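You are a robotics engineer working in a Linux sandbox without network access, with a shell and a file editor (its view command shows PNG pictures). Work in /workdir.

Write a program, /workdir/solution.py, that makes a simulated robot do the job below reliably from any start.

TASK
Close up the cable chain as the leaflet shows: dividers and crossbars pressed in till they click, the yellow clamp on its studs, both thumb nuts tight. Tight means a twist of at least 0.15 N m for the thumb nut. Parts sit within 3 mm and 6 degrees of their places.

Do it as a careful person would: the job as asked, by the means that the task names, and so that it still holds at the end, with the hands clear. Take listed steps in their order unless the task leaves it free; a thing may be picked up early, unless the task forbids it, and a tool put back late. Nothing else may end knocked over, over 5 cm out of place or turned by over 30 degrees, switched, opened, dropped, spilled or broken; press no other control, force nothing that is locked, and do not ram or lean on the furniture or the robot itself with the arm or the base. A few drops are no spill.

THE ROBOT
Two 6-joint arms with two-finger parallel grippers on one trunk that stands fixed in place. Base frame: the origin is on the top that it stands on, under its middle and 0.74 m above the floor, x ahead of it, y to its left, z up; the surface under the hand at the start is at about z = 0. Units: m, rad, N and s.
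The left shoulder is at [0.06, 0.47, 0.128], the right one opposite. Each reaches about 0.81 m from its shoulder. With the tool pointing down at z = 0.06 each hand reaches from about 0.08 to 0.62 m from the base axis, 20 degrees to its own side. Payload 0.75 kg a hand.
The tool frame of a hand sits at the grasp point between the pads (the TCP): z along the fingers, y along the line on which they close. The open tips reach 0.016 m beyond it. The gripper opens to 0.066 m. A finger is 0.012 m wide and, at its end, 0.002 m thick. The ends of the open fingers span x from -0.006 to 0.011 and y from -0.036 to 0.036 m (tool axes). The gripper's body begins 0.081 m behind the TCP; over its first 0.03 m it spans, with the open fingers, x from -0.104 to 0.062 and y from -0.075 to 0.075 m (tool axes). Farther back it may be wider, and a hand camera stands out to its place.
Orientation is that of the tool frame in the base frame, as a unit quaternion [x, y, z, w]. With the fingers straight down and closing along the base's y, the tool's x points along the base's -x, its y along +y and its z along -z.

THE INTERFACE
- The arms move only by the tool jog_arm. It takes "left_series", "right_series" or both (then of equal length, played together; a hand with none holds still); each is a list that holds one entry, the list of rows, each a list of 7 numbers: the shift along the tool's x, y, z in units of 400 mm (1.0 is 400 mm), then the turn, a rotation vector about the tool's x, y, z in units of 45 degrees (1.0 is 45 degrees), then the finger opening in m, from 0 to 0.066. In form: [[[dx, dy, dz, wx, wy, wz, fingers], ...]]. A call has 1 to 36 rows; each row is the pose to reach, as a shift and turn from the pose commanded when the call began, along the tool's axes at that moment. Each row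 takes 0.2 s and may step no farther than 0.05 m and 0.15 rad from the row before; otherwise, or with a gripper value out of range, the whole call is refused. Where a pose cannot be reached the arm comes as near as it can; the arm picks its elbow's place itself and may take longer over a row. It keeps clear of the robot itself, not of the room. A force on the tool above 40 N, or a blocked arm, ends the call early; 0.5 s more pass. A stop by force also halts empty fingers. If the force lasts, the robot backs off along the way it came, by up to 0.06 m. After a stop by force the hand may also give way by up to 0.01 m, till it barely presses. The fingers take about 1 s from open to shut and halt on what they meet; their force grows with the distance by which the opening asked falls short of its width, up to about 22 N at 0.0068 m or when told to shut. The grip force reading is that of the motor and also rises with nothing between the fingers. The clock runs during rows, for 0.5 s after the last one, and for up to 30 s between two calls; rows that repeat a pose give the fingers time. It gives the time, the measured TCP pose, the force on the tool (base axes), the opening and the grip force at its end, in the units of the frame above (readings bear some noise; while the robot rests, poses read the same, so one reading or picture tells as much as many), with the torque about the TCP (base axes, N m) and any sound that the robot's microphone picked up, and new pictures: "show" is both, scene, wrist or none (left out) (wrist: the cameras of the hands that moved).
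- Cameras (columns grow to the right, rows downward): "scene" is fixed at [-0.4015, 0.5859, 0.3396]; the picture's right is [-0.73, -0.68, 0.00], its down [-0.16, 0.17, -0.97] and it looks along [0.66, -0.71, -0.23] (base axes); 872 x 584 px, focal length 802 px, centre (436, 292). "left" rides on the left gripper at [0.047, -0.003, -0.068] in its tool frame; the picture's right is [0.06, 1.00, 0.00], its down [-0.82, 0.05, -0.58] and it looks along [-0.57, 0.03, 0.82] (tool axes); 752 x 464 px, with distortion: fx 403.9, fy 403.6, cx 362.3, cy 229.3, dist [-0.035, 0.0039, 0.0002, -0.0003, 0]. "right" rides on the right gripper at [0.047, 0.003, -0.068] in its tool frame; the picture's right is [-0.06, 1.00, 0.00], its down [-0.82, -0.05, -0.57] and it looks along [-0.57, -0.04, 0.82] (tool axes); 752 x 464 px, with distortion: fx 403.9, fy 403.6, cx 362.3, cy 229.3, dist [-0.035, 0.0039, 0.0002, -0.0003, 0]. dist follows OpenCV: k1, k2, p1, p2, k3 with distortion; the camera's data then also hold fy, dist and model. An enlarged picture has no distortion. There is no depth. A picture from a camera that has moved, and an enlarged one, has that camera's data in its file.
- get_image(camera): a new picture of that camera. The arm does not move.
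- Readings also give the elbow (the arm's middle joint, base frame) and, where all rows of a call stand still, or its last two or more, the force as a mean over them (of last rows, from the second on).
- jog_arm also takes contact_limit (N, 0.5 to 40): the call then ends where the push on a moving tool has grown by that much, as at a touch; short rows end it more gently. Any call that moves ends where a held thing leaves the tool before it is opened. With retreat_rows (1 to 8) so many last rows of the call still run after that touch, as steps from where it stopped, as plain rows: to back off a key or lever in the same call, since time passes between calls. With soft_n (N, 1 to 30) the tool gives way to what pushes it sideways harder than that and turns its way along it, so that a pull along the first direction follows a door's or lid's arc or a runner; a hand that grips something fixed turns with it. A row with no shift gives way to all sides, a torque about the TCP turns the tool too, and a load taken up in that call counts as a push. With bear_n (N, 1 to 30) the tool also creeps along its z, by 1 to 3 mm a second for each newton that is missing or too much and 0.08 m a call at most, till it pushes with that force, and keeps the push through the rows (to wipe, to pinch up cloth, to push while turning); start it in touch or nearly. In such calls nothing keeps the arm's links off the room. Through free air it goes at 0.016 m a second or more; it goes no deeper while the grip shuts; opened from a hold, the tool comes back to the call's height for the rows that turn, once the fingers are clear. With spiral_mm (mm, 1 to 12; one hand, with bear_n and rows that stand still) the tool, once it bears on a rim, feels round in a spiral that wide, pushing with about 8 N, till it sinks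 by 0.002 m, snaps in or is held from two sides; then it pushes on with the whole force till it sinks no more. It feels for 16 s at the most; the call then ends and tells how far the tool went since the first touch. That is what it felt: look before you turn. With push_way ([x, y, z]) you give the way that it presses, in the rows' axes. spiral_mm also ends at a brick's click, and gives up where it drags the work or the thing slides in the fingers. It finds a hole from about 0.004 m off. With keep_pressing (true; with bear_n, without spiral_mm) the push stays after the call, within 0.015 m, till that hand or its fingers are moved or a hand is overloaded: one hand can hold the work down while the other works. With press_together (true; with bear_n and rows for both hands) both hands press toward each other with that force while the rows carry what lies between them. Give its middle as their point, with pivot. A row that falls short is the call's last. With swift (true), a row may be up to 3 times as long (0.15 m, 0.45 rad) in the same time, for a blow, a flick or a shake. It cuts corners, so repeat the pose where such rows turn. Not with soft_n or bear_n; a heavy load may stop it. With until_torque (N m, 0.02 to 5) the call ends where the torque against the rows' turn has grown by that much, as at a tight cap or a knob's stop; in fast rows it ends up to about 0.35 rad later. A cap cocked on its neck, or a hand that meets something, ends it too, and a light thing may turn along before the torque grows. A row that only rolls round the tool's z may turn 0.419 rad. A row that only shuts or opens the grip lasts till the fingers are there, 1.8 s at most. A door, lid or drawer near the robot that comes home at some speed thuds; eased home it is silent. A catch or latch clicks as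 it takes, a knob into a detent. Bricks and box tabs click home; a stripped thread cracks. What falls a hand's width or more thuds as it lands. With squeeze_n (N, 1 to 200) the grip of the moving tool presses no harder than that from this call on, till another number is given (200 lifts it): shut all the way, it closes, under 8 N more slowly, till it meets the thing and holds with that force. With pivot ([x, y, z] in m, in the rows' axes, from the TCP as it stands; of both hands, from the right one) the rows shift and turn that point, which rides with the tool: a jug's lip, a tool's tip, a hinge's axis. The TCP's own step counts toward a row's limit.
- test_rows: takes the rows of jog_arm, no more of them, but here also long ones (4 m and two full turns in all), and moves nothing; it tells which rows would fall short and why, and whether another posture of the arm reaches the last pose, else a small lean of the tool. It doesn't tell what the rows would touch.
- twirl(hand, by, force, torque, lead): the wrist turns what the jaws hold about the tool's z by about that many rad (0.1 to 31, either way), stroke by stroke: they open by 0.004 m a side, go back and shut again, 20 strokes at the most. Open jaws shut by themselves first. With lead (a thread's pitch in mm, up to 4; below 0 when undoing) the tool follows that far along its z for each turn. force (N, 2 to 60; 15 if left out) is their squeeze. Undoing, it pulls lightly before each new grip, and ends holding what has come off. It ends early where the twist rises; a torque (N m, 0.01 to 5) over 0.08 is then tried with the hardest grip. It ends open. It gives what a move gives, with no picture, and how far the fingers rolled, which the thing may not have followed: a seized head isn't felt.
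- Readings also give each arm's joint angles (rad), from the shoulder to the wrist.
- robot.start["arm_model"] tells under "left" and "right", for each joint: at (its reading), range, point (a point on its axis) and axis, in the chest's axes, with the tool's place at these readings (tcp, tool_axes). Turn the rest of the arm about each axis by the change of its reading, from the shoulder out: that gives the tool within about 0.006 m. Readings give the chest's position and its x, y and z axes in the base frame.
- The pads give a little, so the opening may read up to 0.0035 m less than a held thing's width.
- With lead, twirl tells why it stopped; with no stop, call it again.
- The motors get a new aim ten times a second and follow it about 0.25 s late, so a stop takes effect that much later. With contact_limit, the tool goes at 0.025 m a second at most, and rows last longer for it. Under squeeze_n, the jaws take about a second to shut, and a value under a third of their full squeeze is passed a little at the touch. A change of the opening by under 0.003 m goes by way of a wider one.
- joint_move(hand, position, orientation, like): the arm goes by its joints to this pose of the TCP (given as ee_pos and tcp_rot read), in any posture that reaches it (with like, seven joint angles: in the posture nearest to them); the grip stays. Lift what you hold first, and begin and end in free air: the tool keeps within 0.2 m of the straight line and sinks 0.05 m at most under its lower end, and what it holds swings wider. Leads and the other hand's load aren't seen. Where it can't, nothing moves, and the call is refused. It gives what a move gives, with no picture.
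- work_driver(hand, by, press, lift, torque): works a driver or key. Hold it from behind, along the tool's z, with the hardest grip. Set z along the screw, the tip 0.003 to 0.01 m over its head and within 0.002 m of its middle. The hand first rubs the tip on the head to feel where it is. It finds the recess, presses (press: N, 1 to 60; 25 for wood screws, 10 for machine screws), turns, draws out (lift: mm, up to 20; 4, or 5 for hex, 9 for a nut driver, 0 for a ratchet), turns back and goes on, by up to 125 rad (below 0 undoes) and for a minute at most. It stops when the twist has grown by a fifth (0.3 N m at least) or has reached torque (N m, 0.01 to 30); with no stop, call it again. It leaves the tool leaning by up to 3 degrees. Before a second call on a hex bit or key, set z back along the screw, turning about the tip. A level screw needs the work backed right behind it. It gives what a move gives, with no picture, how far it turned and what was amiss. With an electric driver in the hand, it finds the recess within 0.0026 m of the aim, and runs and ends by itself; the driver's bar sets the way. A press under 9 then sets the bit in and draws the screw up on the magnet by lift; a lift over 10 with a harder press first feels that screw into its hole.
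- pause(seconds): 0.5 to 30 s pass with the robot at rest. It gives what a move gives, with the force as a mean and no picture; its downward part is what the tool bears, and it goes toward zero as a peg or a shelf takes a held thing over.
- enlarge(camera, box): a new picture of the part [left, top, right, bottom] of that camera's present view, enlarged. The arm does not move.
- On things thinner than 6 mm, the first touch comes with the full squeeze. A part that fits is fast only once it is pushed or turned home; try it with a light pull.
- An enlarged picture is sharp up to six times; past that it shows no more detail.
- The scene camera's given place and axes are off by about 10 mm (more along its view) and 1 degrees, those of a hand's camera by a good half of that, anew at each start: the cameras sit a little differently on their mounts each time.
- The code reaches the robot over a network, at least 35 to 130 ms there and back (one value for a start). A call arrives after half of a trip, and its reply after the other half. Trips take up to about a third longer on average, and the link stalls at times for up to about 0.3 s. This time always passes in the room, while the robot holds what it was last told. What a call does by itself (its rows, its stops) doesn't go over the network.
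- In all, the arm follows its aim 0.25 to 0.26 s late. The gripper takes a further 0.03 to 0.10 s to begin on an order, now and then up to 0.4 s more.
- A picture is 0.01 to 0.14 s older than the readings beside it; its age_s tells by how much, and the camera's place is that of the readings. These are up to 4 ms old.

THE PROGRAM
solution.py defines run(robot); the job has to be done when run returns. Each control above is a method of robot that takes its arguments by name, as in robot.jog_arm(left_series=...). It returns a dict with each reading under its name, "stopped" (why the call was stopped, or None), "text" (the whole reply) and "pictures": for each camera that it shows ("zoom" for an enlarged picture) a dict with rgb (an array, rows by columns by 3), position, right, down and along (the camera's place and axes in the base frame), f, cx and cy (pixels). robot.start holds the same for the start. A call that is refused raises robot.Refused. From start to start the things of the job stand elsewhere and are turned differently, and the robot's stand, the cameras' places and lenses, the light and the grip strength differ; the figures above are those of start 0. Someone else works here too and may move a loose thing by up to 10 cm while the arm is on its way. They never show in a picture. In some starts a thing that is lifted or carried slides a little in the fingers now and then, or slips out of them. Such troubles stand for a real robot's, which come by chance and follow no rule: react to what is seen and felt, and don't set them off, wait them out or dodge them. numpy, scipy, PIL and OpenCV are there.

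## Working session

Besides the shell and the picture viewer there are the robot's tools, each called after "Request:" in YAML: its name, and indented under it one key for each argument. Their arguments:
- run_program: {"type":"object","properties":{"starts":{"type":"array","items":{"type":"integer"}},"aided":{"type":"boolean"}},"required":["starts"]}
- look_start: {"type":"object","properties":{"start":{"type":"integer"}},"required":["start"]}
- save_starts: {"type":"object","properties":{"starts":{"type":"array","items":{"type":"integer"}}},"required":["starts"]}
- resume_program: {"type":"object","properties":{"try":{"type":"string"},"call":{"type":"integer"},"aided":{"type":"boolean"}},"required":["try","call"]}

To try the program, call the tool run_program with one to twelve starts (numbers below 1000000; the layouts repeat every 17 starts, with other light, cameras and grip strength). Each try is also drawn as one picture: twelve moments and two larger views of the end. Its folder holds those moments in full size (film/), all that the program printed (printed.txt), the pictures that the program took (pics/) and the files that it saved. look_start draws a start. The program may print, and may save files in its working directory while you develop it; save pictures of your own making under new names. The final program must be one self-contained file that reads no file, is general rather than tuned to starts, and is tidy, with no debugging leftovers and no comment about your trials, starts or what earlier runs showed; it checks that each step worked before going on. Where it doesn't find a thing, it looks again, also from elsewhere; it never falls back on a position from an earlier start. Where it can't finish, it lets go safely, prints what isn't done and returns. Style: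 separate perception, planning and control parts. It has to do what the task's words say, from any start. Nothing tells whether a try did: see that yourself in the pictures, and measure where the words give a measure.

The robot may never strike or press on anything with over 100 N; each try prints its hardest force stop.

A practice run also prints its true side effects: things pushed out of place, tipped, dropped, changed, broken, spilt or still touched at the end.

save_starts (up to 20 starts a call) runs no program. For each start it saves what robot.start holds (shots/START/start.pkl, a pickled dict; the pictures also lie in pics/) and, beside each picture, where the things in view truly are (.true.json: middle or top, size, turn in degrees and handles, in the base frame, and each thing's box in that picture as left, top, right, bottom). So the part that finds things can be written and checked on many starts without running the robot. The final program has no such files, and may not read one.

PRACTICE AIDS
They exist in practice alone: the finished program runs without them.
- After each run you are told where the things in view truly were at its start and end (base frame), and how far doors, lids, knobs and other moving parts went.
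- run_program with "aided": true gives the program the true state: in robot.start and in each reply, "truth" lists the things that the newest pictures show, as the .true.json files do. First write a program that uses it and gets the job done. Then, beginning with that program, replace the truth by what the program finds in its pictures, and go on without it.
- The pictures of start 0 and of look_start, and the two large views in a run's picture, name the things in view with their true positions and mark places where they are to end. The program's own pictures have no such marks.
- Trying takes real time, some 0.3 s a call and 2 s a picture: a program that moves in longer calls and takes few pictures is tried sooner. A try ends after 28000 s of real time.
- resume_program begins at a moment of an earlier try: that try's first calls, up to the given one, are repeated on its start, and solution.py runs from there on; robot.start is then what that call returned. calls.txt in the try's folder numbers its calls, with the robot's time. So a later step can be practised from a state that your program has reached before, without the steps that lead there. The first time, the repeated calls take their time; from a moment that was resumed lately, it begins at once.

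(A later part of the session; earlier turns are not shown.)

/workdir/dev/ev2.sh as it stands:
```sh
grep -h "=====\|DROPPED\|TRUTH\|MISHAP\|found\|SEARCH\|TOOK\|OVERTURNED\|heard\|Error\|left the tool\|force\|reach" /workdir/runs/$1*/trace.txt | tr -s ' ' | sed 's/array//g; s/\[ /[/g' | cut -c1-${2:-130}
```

View /tmp/m.png

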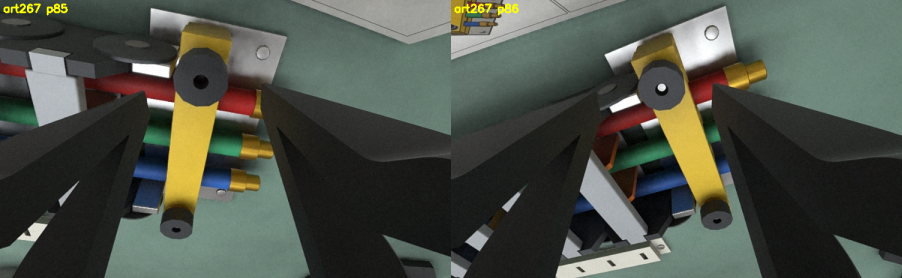

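Request:
run_program:
  starts: [268,269,270,271,273,274,275,276,277,278,279,280]

```text
start 268: the program ran to its end; ended at 820 s after 514 calls; force stops 0; side effects: none; picture: runs/070_start268/film.png
truly, at the start (base frame, m): hose clamp middle [0.354, -0.321, 0.009], turned -51.0 degrees; hose divider middle [0.205, 0.135, 0.026], turned 0.0 degrees; hose divider middle [0.205, 0.091, 0.026], turned 0.0 degrees; hose divider middle [0.205, 0.047, 0.026], turned 0.0 degrees; hose divider middle [0.205, 0.003, 0.026], turned 0.0 degrees; hose divider middle [0.205, -0.041, 0.026], turned 0.0 degrees; hose divider middle [0.205, -0.085, 0.026], turned 0.0 degrees; crossbar middle [0.175, 0.278, 0.008], turned 22.0 degrees; crossbar middle [0.248, 0.358, 0.012], turned 0.0 degrees; crossbar middle [0.286, 0.354, 0.012], turned 0.0 degrees; crossbar middle [0.352, 0.358, 0.012], turned -1.0 degrees; crossbar middle [0.53, 0.219, 0.004], turned -4.0 degrees; thumb nut middle [0.261, -0.256, 0.008], turned 166.0 degrees; thumb nut middle [0.072, -0.087, 0.008], turned 166.0 degrees; cable chain leaflet middle [0.59, -0.071, 0.133], turned -89.0 degrees
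truly, at the end (base frame, m): hose clamp middle [0.355, -0.19, 0.025], turned 90.0 degrees; hose divider middle [0.372, 0.115, 0.023], turned -90.0 degrees; hose divider middle [0.338, 0.115, 0.023], turned 90.0 degrees; hose divider middle [0.338, -0.125, 0.023], turned -90.0 degrees; hose divider middle [0.372, -0.005, 0.023], turned 90.0 degrees; hose divider middle [0.338, -0.005, 0.023], turned 90.0 degrees; hose divider middle [0.372, -0.125, 0.023], turned 90.0 degrees; crossbar middle [0.355, 0.115, 0.05], turned 90.0 degrees; crossbar middle [0.355, 0.055, 0.05], turned -90.0 degrees; crossbar middle [0.355, -0.005, 0.05], turned 90.0 degrees; crossbar middle [0.355, -0.125, 0.05], turned 90.0 degrees; crossbar middle [0.355, -0.065, 0.05], turned 90.0 degrees; thumb nut middle [0.297, -0.19, 0.042], turned 58.0 degrees; thumb nut middle [0.413, -0.19, 0.042], turned 51.0 degrees
The cable chain is closed up.
calls 514 pics 84 cpu 87

start 269: the program ran to its end; ended at 809 s after 495 calls; force stops 0; side effects: none; picture: runs/070_start269/film.png
truly, at the start (base frame, m): hose clamp middle [0.135, -0.265, 0.009], turned -175.0 degrees; hose divider middle [0.255, 0.035, 0.026], turned 0.0 degrees; hose divider middle [0.255, -0.009, 0.026], turned 0.0 degrees; hose divider middle [0.255, -0.053, 0.026], turned 0.0 degrees; hose divider middle [0.255, -0.097, 0.026], turned 0.0 degrees; hose divider middle [0.255, -0.141, 0.026], turned 0.0 degrees; hose divider middle [0.255, -0.185, 0.026], turned 0.0 degrees; crossbar middle [0.218, 0.173, 0.004], turned 27.0 degrees; crossbar middle [0.298, 0.258, 0.012], turned 0.0 degrees; crossbar middle [0.35, 0.252, 0.012], turned 1.0 degrees; crossbar middle [0.402, 0.258, 0.012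], turned -1.0 degrees; crossbar middle [0.539, 0.203, 0.004], turned 14.0 degrees; thumb nut middle [0.374, -0.464, 0.008], turned 135.0 degrees; thumb nut middle [0.178, -0.124, 0.008], turned 106.0 degrees; cable chain leaflet middle [0.634, -0.1, 0.133], turned -84.0 degrees
truly, at the end (base frame, m): hose clamp middle [0.405, -0.29, 0.025], turned 90.0 degrees; hose divider middle [0.422, 0.015, 0.023], turned -90.0 degrees; hose divider middle [0.388, 0.015, 0.023], turned 90.0 degrees; hose divider middle [0.388, -0.225, 0.023], turned 90.0 degrees; hose divider middle [0.422, -0.105, 0.023], turned 90.0 degrees; hose divider middle [0.388, -0.105, 0.023], turned -90.0 degrees; hose divider middle [0.422, -0.225, 0.023], turned -90.0 degrees; crossbar middle [0.405, -0.225, 0.05], turned -90.0 degrees; crossbar middle [0.405, -0.165, 0.05], turned -90.0 degrees; crossbar middle [0.405, -0.105, 0.05], turned 90.0 degrees; crossbar middle [0.405, 0.015, 0.05], turned 90.0 degrees; crossbar middle [0.405, -0.045, 0.05], turned 90.0 degrees; thumb nut middle [0.347, -0.29, 0.042], turned -156.0 degrees; thumb nut middle [0.463, -0.29, 0.042], turned 51.0 degrees
The cable chain is closed up.
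calls 495 pics 86 cpu 95

start 270: the program ran to its end; ended at 779 s after 519 calls; force stops 0; side effects: none; picture: runs/070_start270/film.png
truly, at the start (base frame, m): hose clamp middle [0.21, -0.258, 0.009], turned -75.0 degrees; hose divider middle [0.255, 0.135, 0.026], turned 0.0 degrees; hose divider middle [0.255, 0.091, 0.026], turned 0.0 degrees; hose divider middle [0.255, 0.047, 0.026], turned 0.0 degrees; hose divider middle [0.255, 0.003, 0.026], turned 0.0 degrees; hose divider middle [0.255, -0.041, 0.026], turned 0.0 degrees; hose divider middle [0.255, -0.085, 0.026], turned 0.0 degrees; crossbar middle [0.244, 0.281, 0.009], turned 10.0 degrees; crossbar middle [0.298, 0.358, 0.012], turned 0.0 degrees; crossbar middle [0.35, 0.352, 0.012], turned 1.0 degrees; crossbar middle [0.402, 0.358, 0.012], turned -1.0 degrees; crossbar middle [0.576, 0.316, 0.004], turned -12.0 degrees; thumb nut middle [0.319, -0.004, 0.008], turned 50.0 degrees; thumb nut middle [0.456, -0.356, 0.008], turned 102.0 degrees; cable chain leaflet middle [0.62, 0.016, 0.133], turned -91.0 degrees
truly, at the end (base frame, m): hose clamp middle [0.406, -0.19, 0.025], turned 90.0 degrees; hose divider middle [0.422, 0.115, 0.023], turned -90.0 degrees; hose divider middle [0.388, 0.115, 0.023], turned -90.0 degrees; hose divider middle [0.388, -0.125, 0.023], turned -90.0 degrees; hose divider middle [0.422, -0.005, 0.023], turned 90.0 degrees; hose divider middle [0.388, -0.005, 0.023], turned -90.0 degrees; hose divider middle [0.422, -0.125, 0.023], turned -90.0 degrees; crossbar middle [0.405, 0.055, 0.05], turned 90.0 degrees; crossbar middle [0.405, -0.125, 0.05], turned 90.0 degrees; crossbar middle [0.405, -0.065, 0.05], turned 90.0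 degrees; crossbar middle [0.405, -0.005, 0.05], turned 90.0 degrees; crossbar middle [0.405, 0.115, 0.05], turned 90.0 degrees; thumb nut middle [0.347, -0.19, 0.042], turned -66.0 degrees; thumb nut middle [0.463, -0.19, 0.042], turned 19.0 degrees
The cable chain is closed up.
calls 519 pics 83 cpu 90

start 271: the program ran to its end; ended at 784 s after 563 calls; force stops 0; side effects: none; picture: runs/070_start271/film.png
truly, at the start (base frame, m): hose clamp middle [0.446, -0.299, 0.009], turned -160.0 degrees; hose divider middle [0.155, 0.185, 0.026], turned 0.0 degrees; hose divider middle [0.155, 0.141, 0.026], turned 0.0 degrees; hose divider middle [0.155, 0.097, 0.026], turned 0.0 degrees; hose divider middle [0.155, 0.053, 0.026], turned 0.0 degrees; hose divider middle [0.155, 0.009, 0.026], turned 0.0 degrees; hose divider middle [0.155, -0.035, 0.026], turned 0.0 degrees; crossbar middle [0.072, 0.318, 0.004], turned 24.0 degrees; crossbar middle [0.198, 0.408, 0.012], turned 0.0 degrees; crossbar middle [0.242, 0.403, 0.012], turned 1.0 degrees; crossbar middle [0.302, 0.408, 0.012], turned -1.0 degrees; crossbar middle [0.423, 0.367, 0.004], turned -13.0 degrees; thumb nut middle [0.37, -0.235, 0.008], turned 99.0 degrees; thumb nut middle [0.394, -0.027, 0.008], turned -125.0 degrees; cable chain leaflet middle [0.55, 0.009, 0.133], turned -89.0 degrees
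truly, at the end (base frame, m): hose clamp middle [0.305, -0.14, 0.025], turned -90.0 degrees; hose divider middle [0.322, 0.165, 0.023], turned -90.0 degrees; hose divider middle [0.288, 0.165, 0.023], turned 90.0 degrees; hose divider middle [0.322, 0.045, 0.023], turned -90.0 degrees; hose divider middle [0.288, 0.045, 0.023], turned 90.0 degrees; hose divider middle [0.322, -0.075, 0.023], turned -90.0 degrees; crossbar middle [0.305, 0.045, 0.05], turned 90.0 degrees; crossbar middle [0.305, 0.165, 0.05], turned -90.0 degrees; crossbar middle [0.305, 0.105, 0.05], turned -90.0 degrees; crossbar middle [0.305, -0.015, 0.05], turned -90.0 degrees; crossbar middle [0.305, -0.075, 0.05], turned 90.0 degrees; thumb nut middle [0.363, -0.14, 0.042], turned 143.0 degrees
left arm is held up
a thumb nut is not where it was
The cable chain is closed up.
calls 563 pics 86 cpu 82

start 273: the program ran to its end; ended at 872 s after 619 calls; force stops 0; side effects: none; picture: runs/070_start273/film.png
truly, at the start (base frame, m): hose clamp middle [0.099, -0.282, 0.009], turned -81.0 degrees; hose divider middle [0.205, 0.135, 0.026], turned 0.0 degrees; hose divider middle [0.205, 0.091, 0.026], turned 0.0 degrees; hose divider middle [0.205, 0.047, 0.026], turned 0.0 degrees; hose divider middle [0.205, 0.003, 0.026], turned 0.0 degrees; hose divider middle [0.205, -0.041, 0.026], turned 0.0 degrees; hose divider middle [0.205, -0.085, 0.026], turned 0.0 degrees; crossbar middle [0.139, 0.337, 0.004], turned 14.0 degrees; crossbar middle [0.248, 0.358, 0.012], turned 0.0 degrees; crossbar middle [0.3, 0.352, 0.012], turned 1.0 degrees; crossbar middle [0.467, 0.308, 0.004], turned -27.0 degrees; crossbar middle [0.392, 0.355, 0.012], turned -2.0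 degrees; thumb nut middle [0.382, -0.298, 0.008], turned 81.0 degrees; thumb nut middle [0.27, -0.269, 0.008], turned -156.0 degrees; cable chain leaflet middle [0.558, -0.044, 0.133], turned -90.0 degrees
truly, at the end (base frame, m): hose clamp middle [0.355, -0.19, 0.025], turned -90.0 degrees; hose divider middle [0.372, 0.115, 0.023], turned -90.0 degrees; hose divider middle [0.338, 0.115, 0.023], turned -90.0 degrees; hose divider middle [0.338, -0.125, 0.023], turned -90.0 degrees; hose divider middle [0.372, -0.005, 0.023], turned 90.0 degrees; hose divider middle [0.338, -0.005, 0.023], turned 90.0 degrees; hose divider middle [0.372, -0.125, 0.023], turned 90.0 degrees; crossbar middle [0.355, 0.115, 0.05], turned -90.0 degrees; crossbar middle [0.355, 0.055, 0.05], turned -90.0 degrees; crossbar middle [0.355, -0.125, 0.05], turned -90.0 degrees; crossbar middle [0.355, -0.065, 0.05], turned 90.0 degrees; crossbar middle [0.355, -0.005, 0.05], turned 90.0 degrees; thumb nut middle [0.413, -0.19, 0.042], turned 16.0 degrees; thumb nut middle [0.297, -0.19, 0.042], turned 81.0 degrees
the crossbar does not go in
The cable chain is closed up.
calls 619 pics 94 cpu 91

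start 274: the program ran to its end; ended at 816 s after 514 calls; force stops 0; side effects: none; picture: runs/070_start274/film.png
truly, at the start (base frame, m): hose clamp middle [0.102, -0.281, 0.009], turned -128.0 degrees; hose divider middle [0.155, 0.085, 0.026], turned 0.0 degrees; hose divider middle [0.155, 0.041, 0.026], turned 0.0 degrees; hose divider middle [0.155, -0.003, 0.026], turned 0.0 degrees; hose divider middle [0.155, -0.047, 0.026], turned 0.0 degrees; hose divider middle [0.155, -0.091, 0.026], turned 0.0 degrees; hose divider middle [0.155, -0.135, 0.026], turned 0.0 degrees; crossbar middle [0.085, 0.262, 0.004], turned 25.0 degrees; crossbar middle [0.198, 0.308, 0.012], turned 0.0 degrees; crossbar middle [0.25, 0.302, 0.012], turned 1.0 degrees; crossbar middle [0.302, 0.308, 0.012], turned -1.0 degrees; crossbar middle [0.424, 0.336, 0.004], turned 1.0 degrees; thumb nut middle [0.308, -0.37, 0.008], turned -35.0 degrees; thumb nut middle [0.213, -0.124, 0.008], turned -129.0 degrees
truly, at the end (base frame, m): hose clamp middle [0.305, -0.24, 0.025], turned 89.0 degrees; hose divider middle [0.322, 0.065, 0.023], turned -90.0 degrees; hose divider middle [0.288, 0.065, 0.023], turned 90.0 degrees; hose divider middle [0.288, -0.175, 0.023], turned -89.0 degrees; hose divider middle [0.322, -0.055, 0.023], turned 90.0 degrees; hose divider middle [0.288, -0.055, 0.023], turned -90.0 degrees; hose divider middle [0.322, -0.175, 0.023], turned -90.0 degrees; crossbar middle [0.305, 0.005, 0.05], turned 90.0 degrees; crossbar middle [0.305, -0.055, 0.05], turned -90.0 degrees; crossbar middle [0.305, 0.065, 0.05], turned 90.0 degrees; crossbar middle [0.305, -0.175, 0.05], turned 90.0 degrees; crossbar middle [0.305, -0.115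, 0.05], turned -90.0 degrees; thumb nut middle [0.363, -0.24, 0.042], turned -128.0 degrees; thumb nut middle [0.247, -0.24, 0.042], turned 112.0 degrees
The cable chain is closed up.
calls 514 pics 83 cpu 97

start 275: the program ran to its end; ended at 1001 s after 641 calls; force stops 0; side effects: none; picture: runs/070_start275/film.png
truly, at the start (base frame, m): hose clamp middle [0.388, -0.376, 0.009], turned -56.0 degrees; hose divider middle [0.255, 0.091, 0.026], turned 0.0 degrees; hose divider middle [0.255, 0.047, 0.026], turned 0.0 degrees; hose divider middle [0.255, 0.003, 0.026], turned 0.0 degrees; hose divider middle [0.255, -0.041, 0.026], turned 0.0 degrees; hose divider middle [0.255, -0.085, 0.026], turned 0.0 degrees; crossbar middle [0.175, 0.319, 0.004], turned -36.0 degrees; crossbar middle [0.298, 0.358, 0.012], turned 0.0 degrees; crossbar middle [0.34, 0.355, 0.012], turned 2.0 degrees; crossbar middle [0.402, 0.358, 0.012], turned -1.0 degrees; crossbar middle [0.541, 0.312, 0.004], turned 9.0 degrees; thumb nut middle [0.136, 0.046, 0.008], turned -122.0 degrees; thumb nut middle [0.162, -0.077, 0.008], turned 117.0 degrees; cable chain leaflet middle [0.607, -0.024, 0.133], turned -92.0 degrees
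truly, at the end (base frame, m): hose clamp middle [0.405, -0.189, 0.025], turned 90.0 degrees; hose divider middle [0.422, 0.115, 0.023], turned -90.0 degrees; hose divider middle [0.388, 0.115, 0.023], turned 90.0 degrees; hose divider middle [0.388, -0.125, 0.023], turned 90.0 degrees; hose divider middle [0.422, -0.005, 0.023], turned 90.0 degrees; hose divider middle [0.388, -0.005, 0.023], turned 90.0 degrees; hose divider middle [0.422, -0.125, 0.023], turned 90.0 degrees; crossbar middle [0.405, 0.055, 0.05], turned -90.0 degrees; crossbar middle [0.405, -0.125, 0.05], turned -90.0 degrees; crossbar middle [0.405, 0.115, 0.05], turned 90.0 degrees; crossbar middle [0.405, -0.065, 0.05], turned -90.0 degrees; crossbar middle [0.405, -0.005, 0.05], turned 90.0 degrees; thumb nut middle [0.463, -0.19, 0.042], turned -160.0 degrees
left arm stopped in row 14 (left hand): the held thing left the tool; the commanded pose is now the measured one
The cable chain is closed up.
calls 641 pics 90 cpu 112

start 276: the program ran to its end; ended at 1198 s after 482 calls; force stops 0; side effects: none; picture: runs/070_start276/film.png
truly, at the start (base frame, m): hose clamp middle [0.427, -0.059, 0.009], turned 0.0 degrees; hose divider middle [0.205, 0.135, 0.026], turned 0.0 degrees; hose divider middle [0.205, 0.091, 0.026], turned 0.0 degrees; hose divider middle [0.205, 0.047, 0.026], turned 0.0 degrees; hose divider middle [0.205, 0.003, 0.026], turned 0.0 degrees; hose divider middle [0.205, -0.041, 0.026], turned 0.0 degrees; hose divider middle [0.205, -0.085, 0.026], turned 0.0 degrees; crossbar middle [0.126, 0.343, 0.004], turned 11.0 degrees; crossbar middle [0.259, 0.356, 0.012], turned 0.0 degrees; crossbar middle [0.306, 0.356, 0.012], turned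 -2.0 degrees; crossbar middle [0.352, 0.358, 0.012], turned -1.0 degrees; crossbar middle [0.476, 0.34, 0.004], turned -10.0 degrees; thumb nut middle [0.292, -0.293, 0.008], turned -153.0 degrees; thumb nut middle [0.118, -0.039, 0.008], turned -16.0 degrees; cable chain leaflet middle [0.591, -0.024, 0.133], turned -90.0 degrees
truly, at the end (base frame, m): hose clamp middle [0.427, -0.059, 0.009], turned 0.0 degrees; hose divider middle [0.372, 0.115, 0.023], turned -90.0 degrees; hose divider middle [0.338, -0.125, 0.023], turned -90.0 degrees; hose divider middle [0.372, -0.005, 0.023], turned 90.0 degrees; hose divider middle [0.338, -0.005, 0.023], turned 90.0 degrees; hose divider middle [0.372, -0.125, 0.023], turned 90.0 degrees; crossbar middle [0.126, 0.343, 0.004], turned 11.0 degrees; crossbar middle [0.355, 0.055, 0.05], turned -90.0 degrees; crossbar middle [0.355, -0.125, 0.05], turned 90.0 degrees; crossbar middle [0.355, -0.065, 0.05], turned 90.0 degrees; crossbar middle [0.355, -0.005, 0.05], turned 90.0 degrees; thumb nut middle [0.292, -0.293, 0.008], turned -153.0 degrees; thumb nut middle [0.118, -0.039, 0.008], turned -16.0 degrees
a crossbar is not where it was
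a crossbar is not where it was
a crossbar was not found
Not fitted: 1 crossbar(s), 1 clamp(s), 2 thumb nut(s).
calls 482 pics 129 cpu 278

start 277: the program ran to its end; ended at 919 s after 607 calls; force stops 0; side effects: none; picture: runs/070_start277/film.png
truly, at the start (base frame, m): hose clamp middle [0.232, -0.249, 0.009], turned 117.0 degrees; hose divider middle [0.255, 0.085, 0.026], turned 0.0 degrees; hose divider middle [0.255, 0.041, 0.026], turned 0.0 degrees; hose divider middle [0.255, -0.003, 0.026], turned 0.0 degrees; hose divider middle [0.255, -0.047, 0.026], turned 0.0 degrees; hose divider middle [0.255, -0.091, 0.026], turned 0.0 degrees; hose divider middle [0.255, -0.135, 0.026], turned 0.0 degrees; crossbar middle [0.217, 0.213, 0.004], turned 27.0 degrees; crossbar middle [0.303, 0.302, 0.012], turned 0.0 degrees; crossbar middle [0.35, 0.302, 0.012], turned 1.0 degrees; crossbar middle [0.404, 0.306, 0.012], turned 3.0 degrees; crossbar middle [0.484, 0.241, 0.009], turned 1.0 degrees; thumb nut middle [0.116, 0.025, 0.008], turned 146.0 degrees; cable chain leaflet middle [0.614, -0.098, 0.133], turned -96.0 degrees
truly, at the end (base frame, m): hose clamp middle [0.405, -0.241, 0.025], turned -90.0 degrees; hose divider middle [0.422, 0.065, 0.023], turned -90.0 degrees; hose divider middle [0.388, 0.065, 0.023], turned -90.0 degrees; hose divider middle [0.422, -0.055, 0.023], turned 90.0 degrees; hose divider middle [0.388, -0.055, 0.023], turned -90.0 degrees; hose divider middle [0.422, -0.175, 0.023], turned -90.0 degrees; crossbar middle [0.405, -0.175, 0.05], turned -90.0 degrees; crossbar middle [0.405, 0.065, 0.05], turned -90.0 degrees; crossbar middle [0.405, -0.115, 0.05], turned -90.0 degrees;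 crossbar middle [0.405, -0.055, 0.05], turned 90.0 degrees; crossbar middle [0.405, 0.005, 0.05], turned -90.0 degrees; thumb nut middle [0.463, -0.24, 0.042], turned 136.0 degrees; thumb nut middle [0.347, -0.24, 0.042], turned 51.0 degrees
The cable chain is closed up.
calls 607 pics 87 cpu 95

start 278: the program ran to its end; ended at 902 s after 583 calls; force stops 0; side effects: none; picture: runs/070_start278/film.png
truly, at the start (base frame, m): hose clamp middle [0.238, -0.248, 0.009], turned 5.0 degrees; hose divider middle [0.255, 0.135, 0.026], turned 0.0 degrees; hose divider middle [0.255, 0.091, 0.026], turned 0.0 degrees; hose divider middle [0.255, 0.047, 0.026], turned 0.0 degrees; hose divider middle [0.255, 0.003, 0.026], turned 0.0 degrees; hose divider middle [0.255, -0.041, 0.026], turned 0.0 degrees; hose divider middle [0.255, -0.085, 0.026], turned 0.0 degrees; crossbar middle [0.289, 0.357, 0.012], turned 3.0 degrees; crossbar middle [0.35, 0.352, 0.012], turned 1.0 degrees; crossbar middle [0.402, 0.354, 0.012], turned -2.0 degrees; crossbar middle [0.53, 0.323, 0.004], turned -17.0 degrees; thumb nut middle [0.296, 0.063, 0.008], turned -90.0 degrees; thumb nut middle [0.314, -0.127, 0.008], turned 20.0 degrees; cable chain leaflet middle [0.598, 0.024, 0.133], turned -84.0 degrees
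truly, at the end (base frame, m): hose clamp middle [0.405, -0.19, 0.025], turned 90.0 degrees; hose divider middle [0.422, 0.115, 0.023], turned -90.0 degrees; hose divider middle [0.388, 0.115, 0.023], turned 90.0 degrees; hose divider middle [0.422, -0.005, 0.023], turned 90.0 degrees; hose divider middle [0.388, -0.005, 0.023], turned 89.0 degrees; hose divider middle [0.422, -0.125, 0.023], turned 90.0 degrees; crossbar middle [0.405, 0.115, 0.05], turned 90.0 degrees; crossbar middle [0.405, -0.125, 0.05], turned -90.0 degrees; crossbar middle [0.405, -0.065, 0.05], turned -90.0 degrees; crossbar middle [0.405, -0.005, 0.05], turned 90.0 degrees; crossbar middle [0.405, 0.055, 0.05], turned 90.0 degrees; thumb nut middle [0.463, -0.19, 0.042], turned -161.0 degrees; thumb nut middle [0.347, -0.19, 0.042], turned -100.0 degrees
The cable chain is closed up.
calls 583 pics 85 cpu 91

start 279: the program ran to its end; ended at 823 s after 501 calls; force stops 0; side effects: none; picture: runs/070_start279/film.png
truly, at the start (base frame, m): hose clamp middle [0.17, -0.343, 0.009], turned 172.0 degrees; hose divider middle [0.205, 0.085, 0.026], turned 0.0 degrees; hose divider middle [0.205, 0.041, 0.026], turned 0.0 degrees; hose divider middle [0.205, -0.003, 0.026], turned 0.0 degrees; hose divider middle [0.205, -0.047, 0.026], turned 0.0 degrees; hose divider middle [0.205, -0.091, 0.026], turned 0.0 degrees; hose divider middle [0.205, -0.135, 0.026], turned 0.0 degrees; crossbar middle [0.085, 0.288, 0.004], turned 6.0 degrees; crossbar middle [0.3, 0.302, 0.012], turned 1.0 degrees; crossbar middle [0.349, 0.302, 0.012], turned -2.0 degrees; crossbar middle [0.505, 0.307, 0.004], turned -8.0 degrees; thumb nut middle [0.409, -0.367, 0.008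], turned -16.0 degrees; thumb nut middle [0.205, -0.22, 0.008], turned 9.0 degrees; cable chain leaflet middle [0.596, -0.077, 0.133], turned -88.0 degrees
truly, at the end (base frame, m): hose clamp middle [0.355, -0.239, 0.025], turned 90.0 degrees; hose divider middle [0.372, 0.065, 0.023], turned -90.0 degrees; hose divider middle [0.338, 0.065, 0.023], turned -89.0 degrees; hose divider middle [0.338, -0.175, 0.023], turned -90.0 degrees; hose divider middle [0.372, -0.055, 0.023], turned 90.0 degrees; hose divider middle [0.338, -0.055, 0.023], turned 90.0 degrees; hose divider middle [0.372, -0.175, 0.023], turned -90.0 degrees; crossbar middle [0.355, -0.055, 0.05], turned -90.0 degrees; crossbar middle [0.355, -0.175, 0.05], turned 90.0 degrees; crossbar middle [0.355, 0.065, 0.05], turned 90.0 degrees; crossbar middle [0.355, 0.005, 0.05], turned 90.0 degrees; crossbar middle [0.355, -0.115, 0.05], turned 90.0 degrees; thumb nut middle [0.413, -0.24, 0.042], turned -99.0 degrees; thumb nut middle [0.297, -0.24, 0.042], turned -127.0 degrees
a crossbar is not where it was
The cable chain is closed up.
calls 501 pics 87 cpu 99

start 280: the program ran to its end; ended at 821 s after 500 calls; force stops 0; side effects: none; picture: runs/070_start280/film.png
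truly, at the start (base frame, m): hose clamp middle [0.12, -0.181, 0.009], turned 62.0 degrees; hose divider middle [0.255, 0.235, 0.026], turned 0.0 degrees; hose divider middle [0.255, 0.191, 0.026], turned 0.0 degrees; hose divider middle [0.255, 0.147, 0.026], turned 0.0 degrees; hose divider middle [0.255, 0.103, 0.026], turned 0.0 degrees; hose divider middle [0.255, 0.059, 0.026], turned 0.0 degrees; hose divider middle [0.255, 0.015, 0.026], turned 0.0 degrees; crossbar middle [0.152, 0.319, 0.004], turned 23.0 degrees; crossbar middle [0.229, 0.392, 0.009], turned -10.0 degrees; crossbar middle [0.349, 0.454, 0.012], turned 2.0 degrees; crossbar middle [0.518, 0.357, 0.004], turned 0.0 degrees; crossbar middle [0.498, 0.493, 0.004], turned 22.0 degrees; thumb nut middle [0.487, 0.09, 0.008], turned -88.0 degrees; thumb nut middle [0.419, -0.237, 0.008], turned -150.0 degrees; cable chain leaflet middle [0.644, 0.1, 0.133], turned -90.0 degrees
truly, at the end (base frame, m): hose clamp middle [0.405, -0.09, 0.025], turned -90.0 degrees; hose divider middle [0.422, 0.215, 0.023], turned -90.0 degrees; hose divider middle [0.388, 0.215, 0.023], turned -90.0 degrees; hose divider middle [0.422, 0.095, 0.023], turned 90.0 degrees; hose divider middle [0.388, 0.095, 0.023], turned -90.0 degrees; hose divider middle [0.422, -0.025, 0.023], turned -90.0 degrees; crossbar middle [0.405, 0.155, 0.05], turned 90.0 degrees; crossbar middle [0.405, 0.095, 0.05], turned -90.0 degrees; crossbar middle [0.405, 0.215, 0.05], turned 90.0 degrees; crossbar middle [0.405, -0.025, 0.05], turned 90.0 degrees; crossbar middle [0.405, 0.035, 0.05], turned -90.0 degrees; thumb nut middle [0.463, -0.09, 0.042], turned 143.0 degrees; thumb nut middle [0.347, -0.09, 0.042], turned 82.0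 degrees
The cable chain is closed up.
calls 500 pics 85 cpu 96
```

```bash
cd /workdir/dev; ls; ls /workdir; ./ev2.sh 070_start276 | head -150
```

```text
_e.py
ap.sh
ba.py
ba0.pkl
ba1.pkl
base.py
bp.py
build.py
cov.py
d1.py
d2.py
e1.py
e10.py
e11.py
e12.py
e13.py
e2.py
e3.py
e4.py
e5.py
e6.py
e7.py
e8.py
e9.py
ed.py
ev.py
ev2.sh
fing.py
geo.py
kin0.py
lags.py
lay.py
lg.py
lib.py
m1.py
montage.py
p.py
plot.py
pm.py
res.py
rp.py
s1.py
sl.py
spy.py
src
src_035
src_038
src_039
src_046
src_051
src_061
src_064
src_old
sv.py
t1.py
t10.py
t11.py
t12.py
t13.py
t14.py
t15.py
t16.py
t17.py
t18.py
t19.py
t2.py
t20.py
t21.py
t22.py
t23.py
t24.py
t25.py
t26.py
t27.py
t3.py
t30.py
t31.py
t32.py
t33.py
t34.py
t35.py
t36.py
t37.py
t4.py
t40.py
t41.py
t42.py
t43.py
t44.py
t45.py
t46.py
t47.py
t48.py
t5.py
t50.py
t51.py
t52.py
t53.py
t54.py
t55.py
t56.py
t57.py
t6.py
t60.py
t61.py
t62.py
t63.py
t64.py
t65.py
t66.py
t67.py
t7.py
t8.py
t9.py
tc.sh
x1.py
x2.py
x3.py
dev
pics
runs
shots
solution.py
start0
[29 67s p12] ===== divider [17. 90. 23.]
[46 107s p16] ! heard: snap
[49 110s p16] ===== divider [-17. 90. 23.]
[70 137s p20] ! heard: snap
[73 140s p20] ===== divider [17. -30. 23.]
[90 165s p24] ! heard: snap
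[93 169s p24] ===== divider [-17. -30. 23.]
[111 193s p28] ! heard: snap
[114 196s p28] ===== divider [17. -150. 23.]
[133 221s p32] ! heard: snap
[136 225s p32] ===== divider [-17. -150. 23.]
[152 247s p36] ! heard: snap
[155 250s p36] ===== crossbar [0. -150. 50.]
[198 318s p44] ! heard: snap
[199 319s p44] ===== crossbar [0. -90. 50.]
[245 381s p51] ! heard: snap
[246 382s p51] ===== crossbar [0. -30. 50.]
[272 416s p56] ! heard: snap
[273 418s p56] ===== crossbar [0. 30. 50.]
[273 418s p56] SEARCH crossbar [85. -80. 0.]
[303 546s p67] found crossbar [41.1 38.6 53.8 -67.5 -28.6 124.6] tilt 58
[305 553s p68] MISHAP a crossbar is not where it was
[308 557s p68] ===== crossbar [0. 30. 50.]
[308 557s p68] SEARCH crossbar [41.1 38.6 53.8]
[331 667s p77] found crossbar [38.7 51. 50.9 -44.4 -44.7 68.2] tilt 59
[333 672s p78] MISHAP a crossbar is not where it was
[336 681s p78] ===== crossbar [0. 30. 50.]
[336 681s p78] SEARCH crossbar [38.7 51. 50.9]
[372 846s p93] found crossbar [-85.5 323.1 33.4 -4.6 -10.9 2.6] tilt 12
[404 887s p99] ! heard: snap
[405 888s p99] ===== crossbar [0. 90. 50.]
[405 888s p99] SEARCH crossbar [38.7 51. 50.9]
[481 1193s p129] MISHAP a crossbar was not found
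```

```bash
cd /workdir/dev; cat src/g_bench.py
```

```text
# ======================================================================================
# Perception: what lies where on the bench
# ======================================================================================

class Kind:
    """A kind of loose part. Sizes are given in mm, angles in degrees.

    spans     how wide it is between the fingers along each of its axes
    symmetry  a turn about its z after which it looks the same
    rests     the ways in which it lies, each its pose over a level surface and its pattern, if any
    holds     places for the fingertips in its frame with the hand's heading, the best one first
    tilted    more holds, each with a lean of the hand, for a part that has fallen over
    flank     where along and how deep a long part is held to hand it over and so turn it upright
    touch     the height over its seat at which it first touches; at `engaged` it has gone in
    radius    how far from its middle it has to fit
    slack     how far from where it was last seen it is looked for
    """

    def __init__(self, name, model, spans, symmetry, rests, holds, touch, engaged, radius, slack,
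                 tilted=(), flank=None):
        self.name, self.model, self.symmetry = name, model, symmetry
        self.rests, self.holds, self.tilted, self.flank = rests, holds, tilted, flank
        (self.tone,) = rests[0][1].tones
        self.spans, self.radius = np.multiply(spans, MM), radius * MM
        self.touch, self.engaged = touch * MM, engaged * MM
        self.slack = np.r_[np.multiply(slack[:3], MM), np.radians(slack[3:])]

    def width(self, grip):
        """How wide the part is between the fingers when it has this pose in the hand."""
        return self.spans[np.argmax(np.abs(grip[1, :3]))]

    def alike(self, a, b, distance, angle):
        """Whether two poses of such a part differ by less than a distance and an angle."""
        between = inverse(a) @ b
        yaw = wrap(heading(between), self.symmetry) * (self.symmetry > 90)
        return np.linalg.norm(between[:3, 3]) < distance and np.hypot(yaw, tilt(between)) < angle


DIVIDERS = Kind(
    'divider', DIVIDER, spans=(26, 4, 44), symmetry=180,
    rests=[*((shift(0, s * 2 * MM, 2 * MM) @ turn(x=s * 90), blob_pattern('orange', 26, 40, 4))
             for s in (1, -1)),
           *((shift(z=13 * MM) @ turn(x=s * 90) @ turn(z=90), None) for s in (1, -1))],
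    holds=[(0, 0, 2, 0)],
    tilted=[(0, 1.7, 8, 90, 52), (0, 1, 8, 90, 35), (0, 0, 8, 90, 70), (0, -1.3, 3, 90, 90),
            *((s * 3, 0, z, 0, s * lean)
              for z, lean in ((7, 50), (3, 90), (-4, 130)) for s in (1, -1))],
    touch=7, engaged=4, radius=7, slack=(2, 3, 1.2, 3, 3, 5))
CROSSBARS = Kind(
    'crossbar', CROSSBAR, spans=(21.8, 114, 7.4), symmetry=180,
    rests=[(shift(z=4 * MM), blob_pattern('grey', 22, 110, 11)),
           (shift(z=11 * MM) @ turn(y=90), blob_pattern('grey', 10, 104, 16))],
    holds=[(0, 24, -5, -90), *((0, y, -3, -90) for y in (6, 40, -40))], flank=(34, -3),
    touch=7.8, engaged=3, radius=53, slack=(10, 10, 6, 6, 6, 10))
CLAMPS = Kind(
    'clamp', CLAMP, spans=(24, 144, 18), symmetry=180,
    rests=[(shift(z=z * MM) @ turn(y=roll), blob_pattern('yellow', width, 144, z + 6))
           for roll, width, z in ((0, 24, 9), (180, 24, 9), (90, 18, 12), (-90, 18, 12))],
    holds=[(0, y, -3, 90) for y in (-28, -8, -44)], flank=(49, -3),
    touch=32, engaged=28.5, radius=58, slack=(10, 10, 3, 2, 2, 10))
NUTS = Kind(
    'thumb nut', NUT, spans=(23.3, 23.3, 16), symmetry=15,
    rests=[(shift(z=8 * MM), blob_pattern('dark', 23, 23, 12)),
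           *((shift(0, s * 2.5 * MM, 12 * MM) @ turn(x=s * 90), blob_pattern('dark', 23, 14, 16))
             for s in (1, -1)),
           (shift(z=8 * MM) @ turn(x=180), blob_pattern('yellow', 17, 17, 15))],
    holds=[(-2.5, 0, z, 0) for z in (-2, 2)],
    tilted=[(-3, 0, 0, 0, 48), (-4, 0, 2.5, 0, 90), (1.6, 0, 4.2, 0, -138), (0, 0, 6, 0, 180)],
    touch=14, engaged=10.5, radius=3, slack=(10, 10, 3, 3, 3, 30))

FALLEN_SLACK = np.r_[[7 * MM] * 3, np.radians([10] * 3)]
CLICKING = (DIVIDERS, CROSSBARS)
MOST_LETDOWNS = 3

# Where the parts belong, in the order of the leaflet's steps.
SEATS = {
    DIVIDERS: [shift(x * MM, y * MM, 0.023) @ turn(z=90) for x, y in SLOTS],
    CROSSBARS: [shift(0, y * MM, 0.050) @ turn(z=90) for y in OPEN_LINKS],
    CLAMPS: [shift(0, STUDS[0][1] * MM, 0.025) @ turn(z=90)],
    NUTS: [shift(x * MM, y * MM, 0.042) for x, y in STUDS],
}
RACK_SEATS = [shift(RACK_X * MM, y * MM, 0.026) for y in RACK_PLACES]
LEVELS = (0.0, 0.011, 0.024, 0.054)    # table, rack, hoses and chain walls
STRAYS = [np.eye(4), shift(x=0.006), shift(x=-0.006), shift(y=0.006), shift(y=-0.006),
          shift(z=0.008)]


class Part:
    """A part with its pose, and the hand's poses at which it could not be taken.

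    A part is `stuck` if it sits in the mouth of a seat but pressing has not brought it home, and
    `astray` if it has been lost and found again, so that it may lie upside down.
    """

    def __init__(self, kind, placed, astray=False):
        self.kind, self.placed, self.astray = kind, placed, astray
        self.failed_holds, self.stuck = [], False

    @property
    def corners(self):
        return carry(self.placed, self.kind.model.corners)

    @property
    def top(self):
        return self.corners[:, 2].max()

    @property
    def bottom(self):
        return self.corners[:, 2].min()

    @property
    def slack(self):
        return self.kind.slack if tilt(self.placed) < 30 else FALLEN_SLACK


class Bench:
    """What is known about the things on the bench, in the station's frame."""

    def __init__(self, calibration):
        self.calibration = calibration
        self.loose, self.fitted = [], []
        self.leaflet = None
        self.losses, self.unsought = {kind: [] for kind in SEATS}, set()
        self.failed_lifts = []

    def of(self, kind):
        return [part for part in self.loose if part.kind is kind]

    def movable(self, kind):
        """The loose parts of a kind, but for one that has stayed behind at lift after lift."""
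        return [part for part in self.of(kind) if MOST_LETDOWNS > sum(
            np.linalg.norm(place - part.placed[:3, 3]) < 4 * MM for place in self.failed_lifts)]

    def known(self, without=()):
        """All known things as pairs of model and pose."""
        things = [(STATION, np.eye(4)), (BAR_RESTS, np.eye(4)),
                  (ROBOT, inverse(self.calibration.station))]
        things += [(LEAFLET, self.leaflet)] if self.leaflet is not None else []
        return things + [(part.kind.model, part.placed) for part in self.loose + self.fitted
                         if part not in without]

    def missing(self, kind):
        return len(SEATS[kind]) - sum(part.kind is kind for part in self.loose + self.fitted)

    def lose(self, part, place):
        """Note that a part has gone missing about a place."""
        if part in self.loose:
            self.loose.remove(part)
        self.losses[part.kind].append(place)
        self.unsought.add(part.kind)

    def within_reach(self, point):
        point = carry(self.calibration.station, point)
        return any(np.linalg.norm(point - arm.points[1]) < 0.7
                   for arm in self.calibration.kinematics.values())

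    def _fit_station(self, view, others, reaches, start=None, slack=(0.05,) * 3 + (0.15,) * 3):
        others = self.known()[1:] + others
        return view.fit(STATION, np.eye(4), slack, others, start, reaches=reaches)

    def _learn(self, view, fit):
        trusted = fit.support > 0.55 and fit.count > 120
        if trusted:
            self.calibration.learn(view.eye.arm.side, view.joints,
                                   inverse(view.hand) @ fit.placed, 4 * fit.doubt)
        return trusted

    def sight(self, view, others=()):
        """Improve the calibration with a view of the station. Tells whether it was recognised."""
        doubt = self.calibration.sighting_doubt(view.eye.arm.side, view.joints)
        return any(self._learn(view, self._fit_station(view, list(others), reaches, slack=slack))
                   for reaches, slack in (((12, 5, 3), doubt), ((30, 14, 6, 3), 4 * doubt)))

    def find_station(self, views):
        """Find the station in the views of one hand that is not calibrated yet."""
        matches = [(score, placed, view) for view in views for score, placed
                   in STATION_PATTERN.search(Tones(view, []).charts(STATION_PATTERN), 0.12, 1)]
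        matches.sort(key=lambda match: -match[0])
        fits = [(self._fit_station(view, [], (24, 12, 6, 3), placed @ shift(y=slip * MM)), view)
                for _, placed, view in matches[:2] for slip in (0, -PITCH, PITCH)]
        if not fits:
            return False
        fit, best = max(fits, key=lambda pair: pair[0].merit)
        if not self.calibration.last_joints:
            level = shift(*fit.placed[:2, 3]) @ turn(z=heading(fit.placed))
            self.calibration.first_guess, fit.placed = level, inverse(level) @ fit.placed
        if not self._learn(best, fit):
            return False
        for _, _, view in matches:
            if view is not best:
                self.sight(view)
        return True

    def find_leaflet(self, views):
        """The leaflet stands behind the chain, where the bare table is seen to end."""
        charts = np.array([Tones(view, self.known()).chart('table', 0) for view in views])
        bare = np.where(charts.max(0) > 0.5, 1, charts.min(0))
        bare[(CHART[..., 0] < 0.065) | (CHART[..., 0] > 0.25)] = 0
        for _, placed in LEAFLET_PATTERN.search({'table': bare}, 0.3, 1):
            self.leaflet = placed

    def fit(self, view, part, starts=(np.eye(4),), reaches=(10, 5, 3), slack=None, least=0.5):
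        """The best fit of a part about where it is thought to be, or None if it is not there.

        `starts` are changes of its pose to begin from, tried until one fits well.
        """
        fits = []
        for start in starts:
            fits.append(view.fit(part.kind.model, part.placed @ start,
                                 part.slack if slack is None else slack, self.known([part]),
                                 reaches=reaches, spacing=2.5))
            if fits[-1].support > 0.78 and fits[-1].count > 40:
                break
        return max((fit for fit in fits if fit.support > least and fit.count > 15), default=None,
                   key=lambda fit: fit.support + 0.06 * (fit is fits[0]))

    def find_again(self, view, part, reaches):
        """Bring a part's pose up to date. If it is not there any more, look for it in the view."""
        fit = self.fit(view, part, STRAYS, reaches)
        if fit is None:
            self.lose(part, part.placed[:3, 3])
            self.discover([view], part.kind, anyhow=True)
            raise Mishap(f'a {part.kind.name} is not where it was')
        part.placed = fit.placed

    def _sighted(self, kind, placed, views):
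        """The surest fit of such a part among some views, with its view, or None."""
        fits = [(fit, view) for view in views if (fit := self.fit(view, Part(kind, placed)))]
        return min(fits, key=lambda pair: np.trace(pair[0].doubt[:3, :3]) / pair[0].support ** 4,
                   default=None)

    def _is_new(self, kind, placed, view):
        """Whether a sighting is neither a fitted part, nor in line with a known loose one, nor
        at a place where nothing was found time after time."""
        place = placed[:3, 3]
        if sum(np.linalg.norm(lost - place) < 0.016 for lost in self.losses[kind]) >= MOST_LETDOWNS:
            return False
        line = unit(place - inverse(view.ground)[:3, 3])
        offsets = [np.cross(part.placed[:3, 3] - place, line) for part in self.of(kind)]
        offsets += [part.placed[:3, 3] - place for part in self.fitted if part.kind is kind]
        return all(np.linalg.norm(offset) > 0.016 for offset in offsets)

    def find_dividers(self, views):
        """Add the dividers that stand in the rack or in the chain."""
        lost = bool(self.losses[DIVIDERS])
        for placed in RACK_SEATS + SEATS[DIVIDERS] * lost:
            fit, _ = self._sighted(DIVIDERS, placed, views) or (None, None)
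            if fit and fit.support > 0.75 * lost:
                seen = fit.placed
                if all(apart(part.placed, seen)[0] > 0.016 for part in self.loose + self.fitted):
                    upright = DIVIDERS.alike(seen, placed, 4 * MM, 8)
                    self.loose.append(Part(DIVIDERS, placed if upright else seen))

    def _sightings(self, views, tones, kind, rest, pattern, level):
        """Fits, with their views, where a pattern suggests a part lying in a way and at a level.

        A faint match, as of a part that is half hidden, has to be borne out by a close fit.
        """
        (tone,) = pattern.tones
        charts = np.array([each.chart(tone, pattern.height + level) for each in tones])
        for score, placed in pattern.search({tone: np.clip(charts.sum(0), -1, 1)}, 0.33):
            near = np.linalg.norm(CHART - placed[:2, 3], axis=-1) < kind.radius + 0.01
            shown = np.maximum(charts[:, near], 0).sum(1)
            clearest = [views[k] for k in np.argsort(-shown)[:3] if shown[k] > 0]
            if self.within_reach(placed[:3, 3]):
                sighting = self._sighted(kind, shift(z=level) @ placed @ rest, clearest)
                if sighting and (score > 0.55 or sighting[0].support > 0.85 and sighting[0].pinned):
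                    yield sighting

    def _room(self, model, placed):
        """How far a thing at this pose would be from the table and from all that is known."""
        points = carry(placed, model.surface)
        return min(clearance(points, self.known(), 0.02), points[:, 2].min())

    def _drawn_out(self, model, placed, eye):
        """A pose moved toward the eye until the thing no longer reaches into what is known."""
        nearer = unit(eye - placed[:3, 3])
        for _ in range(4):
            placed = shift(*nearer * max(0.0, -self._room(model, placed) - MM)) @ placed
        return placed

    def _tumbled(self, view, tones, kind):
        """Fits, with their view, of parts that lie in any way behind patches of their tone."""
        camera = inverse(view.ground)
        for rays in tones.blobs(kind.tone):
            guesses, fits = [], []
            for placed in poses_filling(rays, kind.model):
                if not any(kind.alike(placed, other, NEVER, 22) for other in guesses):
                    guesses.append(placed)
                if len(guesses) == 36:
                    break
            for placed in camera @ guesses:
                part = Part(kind, self._drawn_out(kind.model, placed, camera[:3, 3]))
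                fit = self.fit(view, part, reaches=(14, 7, 3), slack=FALLEN_SLACK, least=0.7)
                if (fit and fit.merit > 25 and fit.pinned
                        and abs(self._room(kind.model, fit.placed)) < 3.5 * MM):
                    fits.append(fit)
            if fits:
                yield max(fits, key=lambda fit: fit.merit), view

    def discover(self, views, kind, anyhow=False):
        """Add the new parts of a kind that the views show standing on the table or in the rack.

        With `anyhow` they may also have fallen over or lie on top of other things.
        """
        if kind is DIVIDERS:
            self.find_dividers(views[-1::-3])
        tones = [Tones(view, self.known()) for view in views]
        sightings = [sighting for rest, pattern in kind.rests
                     if pattern and (anyhow or tilt(rest) < 1)
                     for level in (LEVELS if anyhow else LEVELS[:1])
                     for sighting in self._sightings(views, tones, kind, rest, pattern, level)]
        if anyhow and not any(fit.support > 0.8 for fit, _ in sightings):
            sightings += self._tumbled(views[-1], tones[-1], kind)
        for fit, view in sorted(sightings, key=lambda sighting: -sighting[0].support):
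            credible = fit.support > 0.68 and fit.pinned or tilt(fit.placed) < 30
            if credible and self._is_new(kind, fit.placed, view):
                flip = turn(y=180 * (kind is CROSSBARS and tilt(fit.placed) > 110))
                self.loose.append(Part(kind, fit.placed @ flip, anyhow))
```

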